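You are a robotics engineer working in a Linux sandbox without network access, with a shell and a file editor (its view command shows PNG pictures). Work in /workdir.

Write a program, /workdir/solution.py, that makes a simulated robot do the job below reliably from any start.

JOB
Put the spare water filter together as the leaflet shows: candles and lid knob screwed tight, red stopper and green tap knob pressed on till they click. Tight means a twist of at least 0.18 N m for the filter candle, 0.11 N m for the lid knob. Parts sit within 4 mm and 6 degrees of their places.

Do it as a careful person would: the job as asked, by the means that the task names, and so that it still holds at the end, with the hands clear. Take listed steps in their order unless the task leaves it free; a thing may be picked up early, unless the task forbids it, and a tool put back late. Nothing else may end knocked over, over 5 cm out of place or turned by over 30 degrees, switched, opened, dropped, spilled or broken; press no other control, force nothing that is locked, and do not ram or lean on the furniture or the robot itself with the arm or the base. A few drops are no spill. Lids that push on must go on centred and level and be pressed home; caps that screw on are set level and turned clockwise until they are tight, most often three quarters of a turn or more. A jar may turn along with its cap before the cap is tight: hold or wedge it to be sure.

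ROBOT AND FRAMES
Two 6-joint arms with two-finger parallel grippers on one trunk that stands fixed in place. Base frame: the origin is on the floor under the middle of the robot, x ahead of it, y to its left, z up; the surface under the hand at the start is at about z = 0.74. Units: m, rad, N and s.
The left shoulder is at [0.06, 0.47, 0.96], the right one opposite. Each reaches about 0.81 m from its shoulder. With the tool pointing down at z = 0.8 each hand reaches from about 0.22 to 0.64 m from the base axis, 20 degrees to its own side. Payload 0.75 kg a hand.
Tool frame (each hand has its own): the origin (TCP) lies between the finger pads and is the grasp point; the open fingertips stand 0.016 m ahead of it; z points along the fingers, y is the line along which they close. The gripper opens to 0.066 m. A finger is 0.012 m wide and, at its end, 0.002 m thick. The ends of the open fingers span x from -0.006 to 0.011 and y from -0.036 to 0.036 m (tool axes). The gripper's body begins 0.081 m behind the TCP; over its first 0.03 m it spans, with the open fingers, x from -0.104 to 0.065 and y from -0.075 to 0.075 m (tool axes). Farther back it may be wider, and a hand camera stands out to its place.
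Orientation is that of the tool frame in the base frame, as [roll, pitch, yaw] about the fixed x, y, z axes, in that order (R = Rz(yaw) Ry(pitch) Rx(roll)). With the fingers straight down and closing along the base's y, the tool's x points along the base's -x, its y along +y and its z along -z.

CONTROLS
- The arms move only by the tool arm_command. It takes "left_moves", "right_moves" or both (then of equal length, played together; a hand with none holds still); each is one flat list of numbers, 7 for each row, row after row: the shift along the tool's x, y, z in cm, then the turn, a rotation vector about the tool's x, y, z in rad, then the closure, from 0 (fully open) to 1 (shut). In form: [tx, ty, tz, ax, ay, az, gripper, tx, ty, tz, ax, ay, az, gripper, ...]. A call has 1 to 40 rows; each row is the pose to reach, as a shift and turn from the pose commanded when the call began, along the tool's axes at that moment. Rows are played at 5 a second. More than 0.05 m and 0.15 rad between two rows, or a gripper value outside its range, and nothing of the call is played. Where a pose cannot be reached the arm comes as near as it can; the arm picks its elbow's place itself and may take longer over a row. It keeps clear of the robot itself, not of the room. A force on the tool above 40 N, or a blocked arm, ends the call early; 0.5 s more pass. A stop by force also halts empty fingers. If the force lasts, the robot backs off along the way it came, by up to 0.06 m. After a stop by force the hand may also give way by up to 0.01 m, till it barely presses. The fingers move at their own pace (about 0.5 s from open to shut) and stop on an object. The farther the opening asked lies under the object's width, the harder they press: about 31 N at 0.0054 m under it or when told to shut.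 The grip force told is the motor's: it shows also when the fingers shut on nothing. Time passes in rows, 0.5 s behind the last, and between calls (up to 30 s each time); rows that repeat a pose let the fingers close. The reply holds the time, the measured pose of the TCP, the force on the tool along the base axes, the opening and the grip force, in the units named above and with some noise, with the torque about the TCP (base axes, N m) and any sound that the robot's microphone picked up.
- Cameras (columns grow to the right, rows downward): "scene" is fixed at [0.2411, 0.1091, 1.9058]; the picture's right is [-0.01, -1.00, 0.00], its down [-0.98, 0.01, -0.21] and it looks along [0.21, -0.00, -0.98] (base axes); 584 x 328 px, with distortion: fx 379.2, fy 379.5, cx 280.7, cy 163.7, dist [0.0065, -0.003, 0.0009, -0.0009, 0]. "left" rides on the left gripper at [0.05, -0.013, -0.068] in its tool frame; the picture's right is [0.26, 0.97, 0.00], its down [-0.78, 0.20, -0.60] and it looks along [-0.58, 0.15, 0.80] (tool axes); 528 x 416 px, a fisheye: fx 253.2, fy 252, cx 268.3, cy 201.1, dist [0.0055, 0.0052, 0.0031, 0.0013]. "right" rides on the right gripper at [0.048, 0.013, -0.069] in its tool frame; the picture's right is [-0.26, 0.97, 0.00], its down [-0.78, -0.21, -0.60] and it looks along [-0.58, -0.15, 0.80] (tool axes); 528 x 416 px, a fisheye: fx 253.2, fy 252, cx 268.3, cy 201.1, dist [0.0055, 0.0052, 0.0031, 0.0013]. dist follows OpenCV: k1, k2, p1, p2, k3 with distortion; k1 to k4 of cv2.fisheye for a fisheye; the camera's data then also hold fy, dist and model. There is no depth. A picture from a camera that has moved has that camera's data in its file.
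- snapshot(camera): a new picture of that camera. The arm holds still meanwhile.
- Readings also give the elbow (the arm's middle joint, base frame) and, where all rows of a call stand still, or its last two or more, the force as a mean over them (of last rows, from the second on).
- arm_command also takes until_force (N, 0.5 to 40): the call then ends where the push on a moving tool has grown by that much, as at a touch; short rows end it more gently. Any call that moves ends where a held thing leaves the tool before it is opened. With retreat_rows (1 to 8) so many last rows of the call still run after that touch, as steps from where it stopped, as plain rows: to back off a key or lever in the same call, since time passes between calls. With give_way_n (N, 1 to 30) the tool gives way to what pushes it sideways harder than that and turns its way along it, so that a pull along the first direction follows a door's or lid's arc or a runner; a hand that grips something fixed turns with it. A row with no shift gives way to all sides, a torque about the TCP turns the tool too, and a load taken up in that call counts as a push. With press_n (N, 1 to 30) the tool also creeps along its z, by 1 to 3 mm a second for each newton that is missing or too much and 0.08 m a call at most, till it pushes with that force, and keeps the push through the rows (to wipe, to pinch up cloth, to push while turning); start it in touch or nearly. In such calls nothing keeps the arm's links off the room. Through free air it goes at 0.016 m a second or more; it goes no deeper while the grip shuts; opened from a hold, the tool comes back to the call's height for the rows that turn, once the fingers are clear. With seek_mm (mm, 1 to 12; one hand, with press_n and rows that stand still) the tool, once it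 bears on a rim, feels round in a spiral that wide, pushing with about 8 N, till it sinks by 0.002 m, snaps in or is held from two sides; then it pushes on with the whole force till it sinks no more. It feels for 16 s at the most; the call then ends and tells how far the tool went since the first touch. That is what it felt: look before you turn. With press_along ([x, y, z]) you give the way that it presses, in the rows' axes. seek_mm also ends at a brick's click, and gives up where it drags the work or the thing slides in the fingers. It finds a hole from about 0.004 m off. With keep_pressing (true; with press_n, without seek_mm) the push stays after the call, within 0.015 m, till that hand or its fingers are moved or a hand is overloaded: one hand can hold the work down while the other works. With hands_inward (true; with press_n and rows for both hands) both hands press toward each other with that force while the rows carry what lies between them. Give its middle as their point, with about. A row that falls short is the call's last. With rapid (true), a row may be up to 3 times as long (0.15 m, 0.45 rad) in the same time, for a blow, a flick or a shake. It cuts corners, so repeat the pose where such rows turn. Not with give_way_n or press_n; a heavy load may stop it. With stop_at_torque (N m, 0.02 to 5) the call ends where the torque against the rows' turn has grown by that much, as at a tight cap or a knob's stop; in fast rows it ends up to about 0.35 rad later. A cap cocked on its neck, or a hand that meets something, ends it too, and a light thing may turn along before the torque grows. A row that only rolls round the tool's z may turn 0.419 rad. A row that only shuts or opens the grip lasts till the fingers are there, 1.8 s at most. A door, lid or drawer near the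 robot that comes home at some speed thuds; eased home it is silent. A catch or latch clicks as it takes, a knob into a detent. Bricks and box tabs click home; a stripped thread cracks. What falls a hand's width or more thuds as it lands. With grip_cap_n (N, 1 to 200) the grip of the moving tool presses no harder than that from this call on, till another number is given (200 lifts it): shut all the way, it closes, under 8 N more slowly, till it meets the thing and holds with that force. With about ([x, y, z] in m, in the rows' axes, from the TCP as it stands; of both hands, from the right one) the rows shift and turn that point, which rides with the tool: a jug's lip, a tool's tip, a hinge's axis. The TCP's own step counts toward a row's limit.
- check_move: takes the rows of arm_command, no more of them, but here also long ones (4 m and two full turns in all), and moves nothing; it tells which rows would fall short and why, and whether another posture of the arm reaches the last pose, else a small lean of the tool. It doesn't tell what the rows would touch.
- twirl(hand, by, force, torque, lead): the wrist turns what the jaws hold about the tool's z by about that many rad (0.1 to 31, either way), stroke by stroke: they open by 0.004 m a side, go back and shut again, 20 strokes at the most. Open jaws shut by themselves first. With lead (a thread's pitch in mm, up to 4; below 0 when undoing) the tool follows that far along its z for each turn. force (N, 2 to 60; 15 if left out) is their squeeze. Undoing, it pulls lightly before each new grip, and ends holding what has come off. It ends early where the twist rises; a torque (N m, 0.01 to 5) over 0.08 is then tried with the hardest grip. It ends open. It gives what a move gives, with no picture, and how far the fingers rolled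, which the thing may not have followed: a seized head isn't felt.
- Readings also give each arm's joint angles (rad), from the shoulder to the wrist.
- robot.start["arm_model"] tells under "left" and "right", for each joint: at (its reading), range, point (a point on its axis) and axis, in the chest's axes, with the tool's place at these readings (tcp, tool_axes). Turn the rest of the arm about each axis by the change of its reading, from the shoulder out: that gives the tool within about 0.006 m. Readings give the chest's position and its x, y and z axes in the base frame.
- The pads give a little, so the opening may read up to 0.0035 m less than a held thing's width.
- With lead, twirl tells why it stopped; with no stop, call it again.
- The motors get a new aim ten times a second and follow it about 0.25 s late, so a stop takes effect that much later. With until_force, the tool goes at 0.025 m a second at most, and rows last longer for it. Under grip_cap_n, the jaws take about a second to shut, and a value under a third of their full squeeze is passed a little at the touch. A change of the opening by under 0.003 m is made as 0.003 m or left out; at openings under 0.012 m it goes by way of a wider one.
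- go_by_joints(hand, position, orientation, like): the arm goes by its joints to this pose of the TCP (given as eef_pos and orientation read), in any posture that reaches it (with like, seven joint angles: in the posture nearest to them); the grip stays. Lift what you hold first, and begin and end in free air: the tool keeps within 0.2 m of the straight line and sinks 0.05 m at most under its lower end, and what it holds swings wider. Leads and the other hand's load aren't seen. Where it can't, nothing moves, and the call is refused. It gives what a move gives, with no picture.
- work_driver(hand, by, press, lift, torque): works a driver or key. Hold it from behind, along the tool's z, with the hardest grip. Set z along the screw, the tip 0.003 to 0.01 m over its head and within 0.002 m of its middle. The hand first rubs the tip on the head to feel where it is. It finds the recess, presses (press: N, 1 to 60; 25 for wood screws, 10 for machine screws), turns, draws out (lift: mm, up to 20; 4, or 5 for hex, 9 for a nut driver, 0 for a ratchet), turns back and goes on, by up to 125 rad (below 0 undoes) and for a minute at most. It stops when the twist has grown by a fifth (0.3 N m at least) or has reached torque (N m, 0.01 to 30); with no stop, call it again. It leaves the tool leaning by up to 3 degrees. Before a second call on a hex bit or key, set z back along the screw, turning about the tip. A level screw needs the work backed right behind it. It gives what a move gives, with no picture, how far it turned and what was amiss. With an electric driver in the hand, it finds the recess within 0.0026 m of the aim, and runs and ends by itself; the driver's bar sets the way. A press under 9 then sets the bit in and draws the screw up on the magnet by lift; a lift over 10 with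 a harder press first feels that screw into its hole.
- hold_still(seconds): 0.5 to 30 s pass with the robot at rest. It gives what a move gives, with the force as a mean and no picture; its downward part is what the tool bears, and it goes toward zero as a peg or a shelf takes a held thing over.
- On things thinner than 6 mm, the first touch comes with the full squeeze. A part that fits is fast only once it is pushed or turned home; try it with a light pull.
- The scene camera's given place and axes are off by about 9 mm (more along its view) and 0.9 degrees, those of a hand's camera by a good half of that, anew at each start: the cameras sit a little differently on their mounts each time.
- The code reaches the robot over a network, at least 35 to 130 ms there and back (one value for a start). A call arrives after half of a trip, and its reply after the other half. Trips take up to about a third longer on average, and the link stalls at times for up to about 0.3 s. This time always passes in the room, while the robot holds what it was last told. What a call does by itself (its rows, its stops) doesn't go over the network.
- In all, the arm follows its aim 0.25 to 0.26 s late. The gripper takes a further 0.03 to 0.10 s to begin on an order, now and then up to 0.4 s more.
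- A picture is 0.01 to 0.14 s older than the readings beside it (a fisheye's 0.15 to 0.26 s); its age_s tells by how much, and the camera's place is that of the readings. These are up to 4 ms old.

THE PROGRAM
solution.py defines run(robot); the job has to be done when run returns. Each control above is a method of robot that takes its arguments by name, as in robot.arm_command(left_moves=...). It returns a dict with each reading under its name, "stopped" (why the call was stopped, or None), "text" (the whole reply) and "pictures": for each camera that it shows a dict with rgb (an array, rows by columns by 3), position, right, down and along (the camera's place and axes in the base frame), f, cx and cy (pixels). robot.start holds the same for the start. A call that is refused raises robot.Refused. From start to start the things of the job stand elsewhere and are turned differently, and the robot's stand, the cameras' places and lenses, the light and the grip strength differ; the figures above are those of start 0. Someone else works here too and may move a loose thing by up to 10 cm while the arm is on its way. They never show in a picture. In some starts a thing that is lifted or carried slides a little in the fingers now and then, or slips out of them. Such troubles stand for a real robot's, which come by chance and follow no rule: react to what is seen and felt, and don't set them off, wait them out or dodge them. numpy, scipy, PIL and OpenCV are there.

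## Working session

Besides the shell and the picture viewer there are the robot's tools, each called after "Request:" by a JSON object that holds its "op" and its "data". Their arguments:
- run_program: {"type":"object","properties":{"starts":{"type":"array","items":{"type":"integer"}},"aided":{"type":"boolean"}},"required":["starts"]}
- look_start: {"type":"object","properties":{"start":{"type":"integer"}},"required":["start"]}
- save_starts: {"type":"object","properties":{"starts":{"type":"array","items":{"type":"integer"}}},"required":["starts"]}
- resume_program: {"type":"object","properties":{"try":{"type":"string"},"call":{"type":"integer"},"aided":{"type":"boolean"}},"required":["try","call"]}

Start 0 reads:
time: 0.0
left_eef_pos: [0.3424, 0.2391, 1.079]
left_orientation: [3.135, -0.012, 3.14]
left_wrist_force: [-0.4, -0.3, 0.4]
left_torque: [0.04, 0.01, -0.04]
left_grip_width: 0.0659
left_finger_force: 0.1
left_joint angles: [0.684, 0.03, 0.0, 1.473, 0.002, 1.655, 0.681]
left_elbow: [0.113, 0.4271, 1.2581]
right_eef_pos: [0.3481, -0.0534, 0.9784]
right_orientation: [-3.126, -0.01, -3.136]
right_wrist_force: [-0.6, 0.0, -1.4]
right_torque: [0.0, -0.03, 0.01]
right_grip_width: 0.0659
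right_finger_force: 0.0
right_joint angles: [0.967, 0.562, 0.0, 1.023, 0.0, 1.576, 0.96]
right_elbow: [0.1791, -0.2969, 1.1821]
chest position: [-0.0001, -0.0, 0.9601]
chest axes: [[1.0, 0.0, 0.0], [0.0, 1.0, 0.0], [0.0, 0.0, 1.0]]
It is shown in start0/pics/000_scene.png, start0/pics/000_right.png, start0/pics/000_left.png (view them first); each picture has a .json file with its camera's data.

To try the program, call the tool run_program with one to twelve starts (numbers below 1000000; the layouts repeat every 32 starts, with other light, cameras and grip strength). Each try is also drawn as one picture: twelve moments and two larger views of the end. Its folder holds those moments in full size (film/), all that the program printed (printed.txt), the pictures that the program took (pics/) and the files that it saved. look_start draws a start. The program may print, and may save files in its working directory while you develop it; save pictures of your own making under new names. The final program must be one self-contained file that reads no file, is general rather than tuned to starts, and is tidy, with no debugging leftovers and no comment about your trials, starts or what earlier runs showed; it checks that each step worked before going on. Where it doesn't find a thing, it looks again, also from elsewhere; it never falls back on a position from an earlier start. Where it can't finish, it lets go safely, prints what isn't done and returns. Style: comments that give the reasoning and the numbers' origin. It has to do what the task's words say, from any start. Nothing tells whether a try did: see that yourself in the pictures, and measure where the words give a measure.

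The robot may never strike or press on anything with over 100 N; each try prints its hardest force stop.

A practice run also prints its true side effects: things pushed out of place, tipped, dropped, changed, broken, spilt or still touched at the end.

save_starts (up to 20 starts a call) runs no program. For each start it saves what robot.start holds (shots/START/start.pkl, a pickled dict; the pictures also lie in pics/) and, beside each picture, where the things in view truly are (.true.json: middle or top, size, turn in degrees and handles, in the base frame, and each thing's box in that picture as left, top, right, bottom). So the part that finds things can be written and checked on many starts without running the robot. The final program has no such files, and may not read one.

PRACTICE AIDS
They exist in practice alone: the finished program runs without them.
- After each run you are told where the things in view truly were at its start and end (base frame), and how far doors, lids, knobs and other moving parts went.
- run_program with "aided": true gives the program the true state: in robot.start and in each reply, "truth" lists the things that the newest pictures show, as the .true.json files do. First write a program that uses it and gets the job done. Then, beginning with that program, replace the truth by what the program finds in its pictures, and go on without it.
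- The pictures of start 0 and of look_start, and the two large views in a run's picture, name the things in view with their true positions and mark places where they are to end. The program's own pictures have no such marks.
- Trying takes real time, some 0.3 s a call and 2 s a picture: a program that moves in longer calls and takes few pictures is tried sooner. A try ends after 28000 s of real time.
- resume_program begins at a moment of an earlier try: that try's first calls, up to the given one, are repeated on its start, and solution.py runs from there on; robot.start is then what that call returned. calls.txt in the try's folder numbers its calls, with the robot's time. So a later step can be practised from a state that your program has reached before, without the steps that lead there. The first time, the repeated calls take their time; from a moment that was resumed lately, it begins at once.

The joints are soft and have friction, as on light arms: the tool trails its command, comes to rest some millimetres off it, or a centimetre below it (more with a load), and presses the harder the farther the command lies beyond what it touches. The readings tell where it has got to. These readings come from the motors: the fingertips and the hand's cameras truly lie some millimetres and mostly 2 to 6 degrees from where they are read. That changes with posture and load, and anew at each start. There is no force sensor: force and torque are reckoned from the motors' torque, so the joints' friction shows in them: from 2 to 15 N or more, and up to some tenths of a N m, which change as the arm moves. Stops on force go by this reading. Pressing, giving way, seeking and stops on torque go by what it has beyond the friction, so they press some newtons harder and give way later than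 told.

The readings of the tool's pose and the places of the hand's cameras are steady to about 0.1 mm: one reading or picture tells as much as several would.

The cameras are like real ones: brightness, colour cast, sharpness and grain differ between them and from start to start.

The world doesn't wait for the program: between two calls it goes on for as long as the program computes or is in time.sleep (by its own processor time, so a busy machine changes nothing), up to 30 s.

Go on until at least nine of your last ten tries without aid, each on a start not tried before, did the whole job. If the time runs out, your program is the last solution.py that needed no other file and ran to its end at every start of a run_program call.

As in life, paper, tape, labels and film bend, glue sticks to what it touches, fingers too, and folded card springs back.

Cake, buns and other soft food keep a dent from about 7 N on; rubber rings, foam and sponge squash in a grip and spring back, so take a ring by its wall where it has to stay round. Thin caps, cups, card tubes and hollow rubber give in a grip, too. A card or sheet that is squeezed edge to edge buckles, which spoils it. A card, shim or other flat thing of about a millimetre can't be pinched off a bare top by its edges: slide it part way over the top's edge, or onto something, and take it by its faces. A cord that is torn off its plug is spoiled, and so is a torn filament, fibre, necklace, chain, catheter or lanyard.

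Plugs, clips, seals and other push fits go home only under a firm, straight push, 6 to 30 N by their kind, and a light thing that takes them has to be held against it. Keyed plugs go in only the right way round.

```bash
cd /workdir; ls -laR . | head -50; nproc; free -g; python3 -V; pip list 2>/dev/null | head -60
```

```text
.:
total 16
drwxr-xr-x  4 agent agent 4096 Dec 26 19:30 .
drwxr-xr-x 22 root  root  4096 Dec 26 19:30 ..
drwxr-xr-x  2 agent agent 4096 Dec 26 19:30 pics
drwxr-xr-x  3 agent agent 4096 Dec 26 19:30 start0

./pics:
total 8
drwxr-xr-x 2 agent agent 4096 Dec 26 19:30 .
drwxr-xr-x 4 agent agent 4096 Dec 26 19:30 ..

./start0:
total 12
drwxr-xr-x 3 agent agent 4096 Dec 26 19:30 .
drwxr-xr-x 4 agent agent 4096 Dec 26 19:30 ..
drwxr-xr-x 2 agent agent 4096 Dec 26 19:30 pics

./start0/pics:
total 948
drwxr-xr-x 2 agent agent   4096 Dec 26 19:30 .
drwxr-xr-x 3 agent agent   4096 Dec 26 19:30 ..
-rw-r--r-- 1 agent agent    273 Jan  1  1970 000_left.json
-rw-r--r-- 1 agent agent 362834 Jan  1  1970 000_left.png
-rw-r--r-- 1 agent agent    273 Jan  1  1970 000_right.json
-rw-r--r-- 1 agent agent 302346 Jan  1  1970 000_right.png
-rw-r--r-- 1 agent agent    275 Jan  1  1970 000_scene.json
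-rw-r--r-- 1 agent agent 278920 Jan  1  1970 000_scene.png
2
               total        used        free      shared  buff/cache   available
Mem:               3           0           3           0           0           3
Swap:              0           0           0
Python 3.13.15
```

View /workdir/start0/pics/000_scene.png

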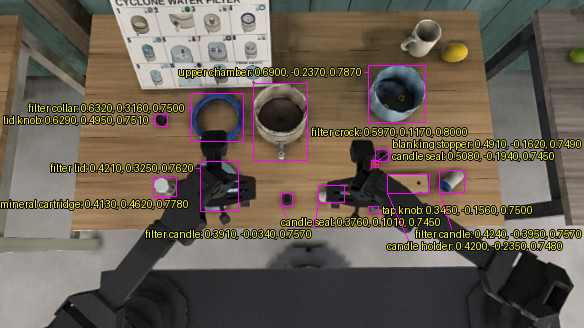

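View /workdir/start0/pics/000_right.png

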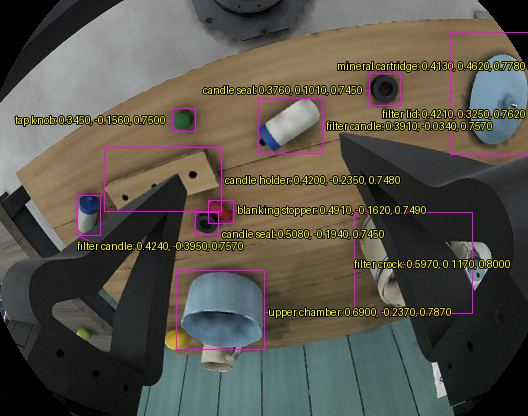

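View /workdir/start0/pics/000_left.png

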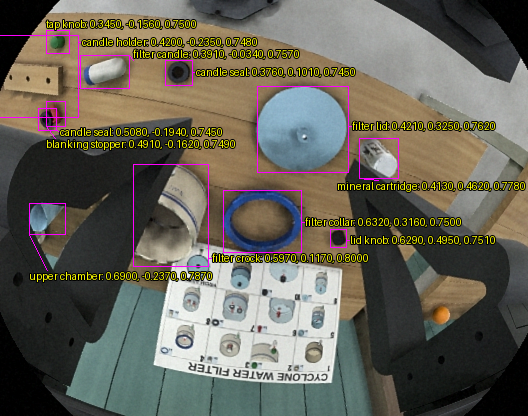

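Request:
{"op": "save_starts", "data": {"starts": [0,1,2,3,4,5,6,7,8,9,10,11,12,13,14,15]}}

```text
shots/0: start.pkl, pics/000_scene.true.json, pics/000_right.true.json, pics/000_left.true.json
shots/1: start.pkl, pics/000_scene.true.json, pics/000_right.true.json, pics/000_left.true.json
shots/2: start.pkl, pics/000_scene.true.json, pics/000_right.true.json, pics/000_left.true.json
shots/3: start.pkl, pics/000_scene.true.json, pics/000_right.true.json, pics/000_left.true.json
shots/4: start.pkl, pics/000_scene.true.json, pics/000_right.true.json, pics/000_left.true.json
shots/5: start.pkl, pics/000_scene.true.json, pics/000_right.true.json, pics/000_left.true.json
shots/6: start.pkl, pics/000_scene.true.json, pics/000_right.true.json, pics/000_left.true.json
shots/7: start.pkl, pics/000_scene.true.json, pics/000_right.true.json, pics/000_left.true.json
shots/8: start.pkl, pics/000_scene.true.json, pics/000_right.true.json, pics/000_left.true.json
shots/9: start.pkl, pics/000_scene.true.json, pics/000_right.true.json, pics/000_left.true.json
shots/10: start.pkl, pics/000_scene.true.json, pics/000_right.true.json, pics/000_left.true.json
shots/11: start.pkl, pics/000_scene.true.json, pics/000_right.true.json, pics/000_left.true.json
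shots/12: start.pkl, pics/000_scene.true.json, pics/000_right.true.json, pics/000_left.true.json
shots/13: start.pkl, pics/000_scene.true.json, pics/000_right.true.json, pics/000_left.true.json
shots/14: start.pkl, pics/000_scene.true.json, pics/000_right.true.json, pics/000_left.true.json
shots/15: start.pkl, pics/000_scene.true.json, pics/000_right.true.json, pics/000_left.true.json
```

Request:
{"op": "save_starts", "data": {"starts": [16,17,18,19,20,21,22,23,24,25,26,27,28,29,30,31]}}

```text
shots/16: start.pkl, pics/000_scene.true.json, pics/000_right.true.json, pics/000_left.true.json
shots/17: start.pkl, pics/000_scene.true.json, pics/000_right.true.json, pics/000_left.true.json
shots/18: start.pkl, pics/000_scene.true.json, pics/000_right.true.json, pics/000_left.true.json
shots/19: start.pkl, pics/000_scene.true.json, pics/000_right.true.json, pics/000_left.true.json
shots/20: start.pkl, pics/000_scene.true.json, pics/000_right.true.json, pics/000_left.true.json
shots/21: start.pkl, pics/000_scene.true.json, pics/000_right.true.json, pics/000_left.true.json
shots/22: start.pkl, pics/000_scene.true.json, pics/000_right.true.json, pics/000_left.true.json
shots/23: start.pkl, pics/000_scene.true.json, pics/000_right.true.json, pics/000_left.true.json
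shots/24: start.pkl, pics/000_scene.true.json, pics/000_right.true.json, pics/000_left.true.json
shots/25: start.pkl, pics/000_scene.true.json, pics/000_right.true.json, pics/000_left.true.json
shots/26: start.pkl, pics/000_scene.true.json, pics/000_right.true.json, pics/000_left.true.json
shots/27: start.pkl, pics/000_scene.true.json, pics/000_right.true.json, pics/000_left.true.json
shots/28: start.pkl, pics/000_scene.true.json, pics/000_right.true.json, pics/000_left.true.json
shots/29: start.pkl, pics/000_scene.true.json, pics/000_right.true.json, pics/000_left.true.json
shots/30: start.pkl, pics/000_scene.true.json, pics/000_right.true.json, pics/000_left.true.json
shots/31: start.pkl, pics/000_scene.true.json, pics/000_right.true.json, pics/000_left.true.json
```

```bash
cd /workdir; cat start0/pics/*.json; python3 -c "
import numpy, scipy, cv2, PIL
print(numpy.__version__, scipy.__version__, cv2.__version__, PIL.__version__)"; python3 -c "import torch" ; python3 -c "import sklearn"; python3 -c "import matplotlib"; which gcc g++ cc; df -h /workdir
```

```text
{"position": [0.2925, 0.2257, 1.1477], "right": [-0.2537, 0.9672, 0.0098], "down": [0.7827, 0.1993, 0.5896], "along": [0.5683, 0.1572, -0.8076], "f": 253.2, "cx": 268.3, "cy": 201.1, "fy": 252.0, "dist": [0.0055, 0.0052, 0.0031, 0.0013], "model": "fisheye", "age_s": 0.216}{"position": [0.3005, -0.0396, 1.0485], "right": [0.251, 0.9678, -0.0186], "down": [0.7823, -0.1916, 0.5927], "along": [0.57, -0.1633, -0.8052], "f": 253.2, "cx": 268.3, "cy": 201.1, "fy": 252.0, "dist": [0.0055, 0.0052, 0.0031, 0.0013], "model": "fisheye", "age_s": 0.203}{"position": [0.2411, 0.1091, 1.9058], "right": [-0.0144, -0.9999, 0.0], "down": [-0.9775, 0.014, -0.2103], "along": [0.2103, -0.003, -0.9776], "f": 379.2, "cx": 280.7, "cy":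 163.7, "fy": 379.5, "dist": [0.0065, -0.003, 0.0009, -0.0009, 0], "model": "radial", "age_s": 0.079}2.3.5 1.16.1 4.12.0 12.3.0
Filesystem      Size  Used Avail Use% Mounted on
/dev/vda        252G  1.4G   80G   2% /Traceback (most recent call last):
  File "<string>", line 1, in <module>
    import torch
ModuleNotFoundError: No module named 'torch'
Traceback (most recent call last):
  File "<string>", line 1, in <module>
    import sklearn
ModuleNotFoundError: No module named 'sklearn'
Traceback (most recent call last):
  File "<string>", line 1, in <module>
    import matplotlib
ModuleNotFoundError: No module named 'matplotlib'
which: no gcc in (/usr/local/sbin:/usr/local/bin:/usr/sbin:/usr/bin:/sbin:/bin)
which: no g++ in (/usr/local/sbin:/usr/local/bin:/usr/sbin:/usr/bin:/sbin:/bin)
which: no cc in (/usr/local/sbin:/usr/local/bin:/usr/sbin:/usr/bin:/sbin:/bin)
```

```bash
cd /workdir; ls -R shots/0; cat shots/0/pics/000_scene.true.json; echo; python3 -c "
import pickle
d=pickle.load(open('shots/0/start.pkl','rb'))
for k,v in d.items():
    if k=='pictures':
        for c,p in v.items(): print(c,{a:(b if a!='rgb' else b.shape) for a,b in p.items()})
    else: print(k,repr(v))
"
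```

```text
shots/0:
pics
start.pkl

shots/0/pics:
000_left.json
000_left.png
000_left.true.json
000_right.json
000_right.png
000_right.true.json
000_scene.json
000_scene.png
000_scene.true.json
{"time_s": 0.0, "things": [{"name": "filter crock", "centre": [0.597, 0.117, 0.8], "size": [0.156, 0.208, 0.12], "yaw": -90.0, "tilt": 0, "foot_top_z": [0.74, 0.86], "box": [253, 83, 307, 160]}, {"name": "mineral cartridge", "centre": [0.413, 0.462, 0.778], "size": [0.044, 0.044, 0.076], "yaw": 112.0, "tilt": 0, "foot_top_z": [0.74, 0.816], "box": [153, 177, 176, 196]}, {"name": "filter collar", "centre": [0.632, 0.316, 0.75], "size": [0.162, 0.162, 0.02], "yaw": -88.0, "tilt": 0, "foot_top_z": [0.74, 0.76], "box": [191, 93, 243, 141]}, {"name": "upper chamber", "centre": [0.69, -0.237, 0.787], "size": [0.152, 0.152, 0.095], "yaw": -61.0, "tilt": 0, "foot_top_z": [0.74, 0.835], "box": [368, 65, 425, 122]}, {"name": "filter lid", "centre": [0.421, 0.325, 0.762], "size": [0.154, 0.154, 0.044], "yaw": -175.0, "tilt": 0, "foot_top_z": [0.74, 0.784], "box": [200, 161, 238, 211]}, {"name": "candle seal", "centre": [0.508, -0.194, 0.745], "size": [0.036, 0.036, 0.01], "yaw": 174.0, "tilt": 0, "foot_top_z": [0.74, 0.75], "box": [375, 149, 388, 161]}, {"name": "candle seal", "centre": [0.376, 0.101, 0.745], "size": [0.036, 0.036, 0.01], "yaw": 76.0, "tilt": 0, "foot_top_z": [0.74, 0.75], "box": [281, 193, 292, 206]}, {"name": "tap knob", "centre": [0.345, -0.156, 0.75], "size": [0.024, 0.024, 0.02], "yaw": 84.0, "tilt": 0, "foot_top_z": [0.74, 0.76], "box": [368, 206, 378, 212]}, {"name": "blanking stopper", "centre": [0.491, -0.162, 0.749], "size": [0.022, 0.022, 0.041], "yaw": 126.0, "tilt": 97, "foot_top_z": [0.733, 0.765], "box": [371, 160, 378, 167]}, {"name": "lid knob", "centre":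 [0.629, 0.495, 0.751], "size": [0.032, 0.032, 0.022], "yaw": -26.0, "tilt": 0, "foot_top_z": [0.74, 0.762], "box": [155, 114, 167, 126]}, {"name": "filter candle", "centre": [0.424, -0.395, 0.757], "size": [0.036, 0.036, 0.082], "yaw": -135.0, "tilt": 92, "foot_top_z": [0.732, 0.782], "box": [439, 170, 464, 192]}, {"name": "filter candle", "centre": [0.391, -0.034, 0.757], "size": [0.036, 0.036, 0.082], "yaw": 24.0, "tilt": 91, "foot_top_z": [0.735, 0.779], "box": [318, 185, 344, 202]}, {"name": "candle holder", "centre": [0.42, -0.235, 0.748], "size": [0.18, 0.056, 0.016], "yaw": -90.0, "tilt": 0, "foot_top_z": [0.74, 0.756], "box": [387, 174, 429, 193]}]}
stopped None
text 'time: 0.0\nleft_eef_pos: [0.3424, 0.2391, 1.079]\nleft_orientation: [3.135, -0.012, 3.14]\nleft_wrist_force: [-0.4, -0.3, 0.4]\nleft_torque: [0.04, 0.01, -0.04]\nleft_grip_width: 0.0659\nleft_finger_force: 0.1\nleft_joint angles: [0.684, 0.03, 0.0, 1.473, 0.002, 1.655, 0.681]\nleft_elbow: [0.113, 0.4271, 1.2581]\nright_eef_pos: [0.3481, -0.0534, 0.9784]\nright_orientation: [-3.126, -0.01, -3.136]\nright_wrist_force: [-0.6, 0.0, -1.4]\nright_torque: [0.0, -0.03, 0.01]\nright_grip_width: 0.0659\nright_finger_force: 0.0\nright_joint angles: [0.967, 0.562, 0.0, 1.023, 0.0, 1.576, 0.96]\nright_elbow: [0.1791, -0.2969, 1.1821]\nchest position: [-0.0001, -0.0, 0.9601]\nchest axes: [[1.0, 0.0, 0.0], [0.0, 1.0, 0.0], [0.0, 0.0, 1.0]]'
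time 0.0
left_eef_pos [0.3424, 0.2391, 1.079]
left_orientation [3.135, -0.012, 3.14]
left_wrist_force [-0.4, -0.3, 0.4]
left_torque [0.04, 0.01, -0.04]
left_grip_width 0.0659
left_finger_force 0.1
left_joint angles [0.684, 0.03, 0.0, 1.473, 0.002, 1.655, 0.681]
left_elbow [0.113, 0.4271, 1.2581]
right_eef_pos [0.3481, -0.0534, 0.9784]
right_orientation [-3.126, -0.01, -3.136]
right_wrist_force [-0.6, 0.0, -1.4]
right_torque [0.0, -0.03, 0.01]
right_grip_width 0.0659
right_finger_force 0.0
right_joint angles [0.967, 0.562, 0.0, 1.023, 0.0, 1.576, 0.96]
right_elbow [0.1791, -0.2969, 1.1821]
chest position [-0.0001, -0.0, 0.9601]
chest axes [[1.0, 0.0, 0.0], [0.0, 1.0, 0.0], [0.0, 0.0, 1.0]]
scene {'position': array([0.2411, 0.1091, 1.9058]), 'right': array([-0.0144, -0.9999,  0.    ]), 'down': array([-0.9775,  0.014 , -0.2103]), 'along': array([ 0.2103, -0.003 , -0.9776]), 'f': 379.2, 'cx': 280.7, 'cy': 163.7, 'fy': 379.5, 'dist': array([ 0.0065, -0.003 ,  0.0009, -0.0009,  0.    ]), 'model': 'radial', 'age_s': 0.079, 'rgb': (328, 584, 3)}
right {'position': array([ 0.3005, -0.0396,  1.0485]), 'right': array([ 0.251 ,  0.9678, -0.0186]), 'down': array([ 0.7823, -0.1916,  0.5927]), 'along': array([ 0.57  , -0.1633, -0.8052]), 'f': 253.2, 'cx': 268.3, 'cy': 201.1, 'fy': 252.0, 'dist': array([0.0055, 0.0052, 0.0031, 0.0013]), 'model': 'fisheye', 'age_s': 0.203, 'rgb': (416, 528, 3)}
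left {'position': array([0.2925, 0.2257, 1.1477]), 'right': array([-0.2537,  0.9672,  0.0098]), 'down': array([0.7827, 0.1993, 0.5896]), 'along': array([ 0.5683,  0.1572, -0.8076]), 'f': 253.2, 'cx': 268.3, 'cy': 201.1, 'fy': 252.0, 'dist': array([0.0055, 0.0052, 0.0031, 0.0013]), 'model': 'fisheye', 'age_s': 0.216, 'rgb': (416, 528, 3)}
arm_model {'left': {'at': [0.68417, 0.02932, 0.00017, 1.47253, 0.00192, 1.65422, 0.6812], 'range': [[-3.05433, 3.05433], [-1.81514, 1.22173], [0.0, 0.0], [0.03491, 3.10669], [-3.05433, 3.05433], [-1.8326, 2.19911], [-3.05433, 3.05433]], 'point': [[0.06, 0.47, -0.048], [0.06, 0.47, 0.0], [0.06, 0.47, 0.0], [0.1129, 0.4268, 0.2981], [0.2676, 0.3007, 0.3119], [0.3449, 0.2377, 0.3188], [0.3436, 0.2385, 0.2141]], 'axis': [[0.0, 0.0, -1.0], [0.632, 0.7749, 0.0], [0.0, 0.0, 0.0], [0.632, 0.7749, 0.0], [-0.7731, 0.6305, -0.0689], [0.6321, 0.7749, -0.0018], [0.0124, -0.0078, 0.9999]], 'slides': [False, False, False, False, False, False, False], 'tcp': [0.3425, 0.2392, 0.1191], 'tool_axes': [[-0.9999, 0.0023, 0.0117], [0.0024, 1.0, 0.0077], [-0.0116, 0.0078, -0.9999]]}, 'right': {'at': [0.96604, 0.56165, 0.0, 1.02276, 0.0, 1.5769, 0.96028], 'range': [[-3.05433, 3.05433], [-1.81514, 1.22173], [0.0, 0.0], [0.03491, 3.10669], [-3.05433, 3.05433], [-1.8326, 2.19911], [-3.05433, 3.05433]], 'point': [[0.06, -0.47, -0.0481], [0.06, -0.47, 0.0], [0.06, -0.47, 0.0], [0.1795, -0.2971, 0.2222], [0.2932, -0.1326, 0.2195], [0.35, -0.0503, 0.2181], [0.3489, -0.052, 0.1134]], 'axis': [[0.0, 0.0, 1.0], [-0.8227, 0.5685, 0.0], [0.0, 0.0, 0.0], [-0.8227, 0.5685, 0.0], [0.5685, 0.8226, -0.0135], [-0.8227, 0.5685, -0.0001], [-0.0111, -0.0161, -0.9998]], 'slides': [False, False, False, False, False, False, False], 'tcp': [0.3479, -0.0535, 0.0184], 'tool_axes': [[-0.9999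, -0.0049, 0.0103], [-0.0051, 0.9999, -0.0161], [-0.0103, -0.0161, -0.9998]]}}
```

```bash
cd /workdir; mkdir -p v; python3 -c "
from PIL import Image
for s in range(0,32,8):
  W=Image.new('RGB',(584*3,328*3))
  for k in range(8):
    W.paste(Image.open(f'shots/{s+k}/pics/000_scene.png'),(584*(k%3),328*(k//3)))
  W.save(f'v/scenes{s}.png')
Image.open('shots/0/pics/000_scene.png').resize((584*3,328*3),Image.BICUBIC).save('v/a.png')
Image.open('shots/0/pics/000_left.png').rotate(180).resize((528*3,416*3),Image.BICUBIC).save('v/b.png')
"
```

```text
(no output)
```

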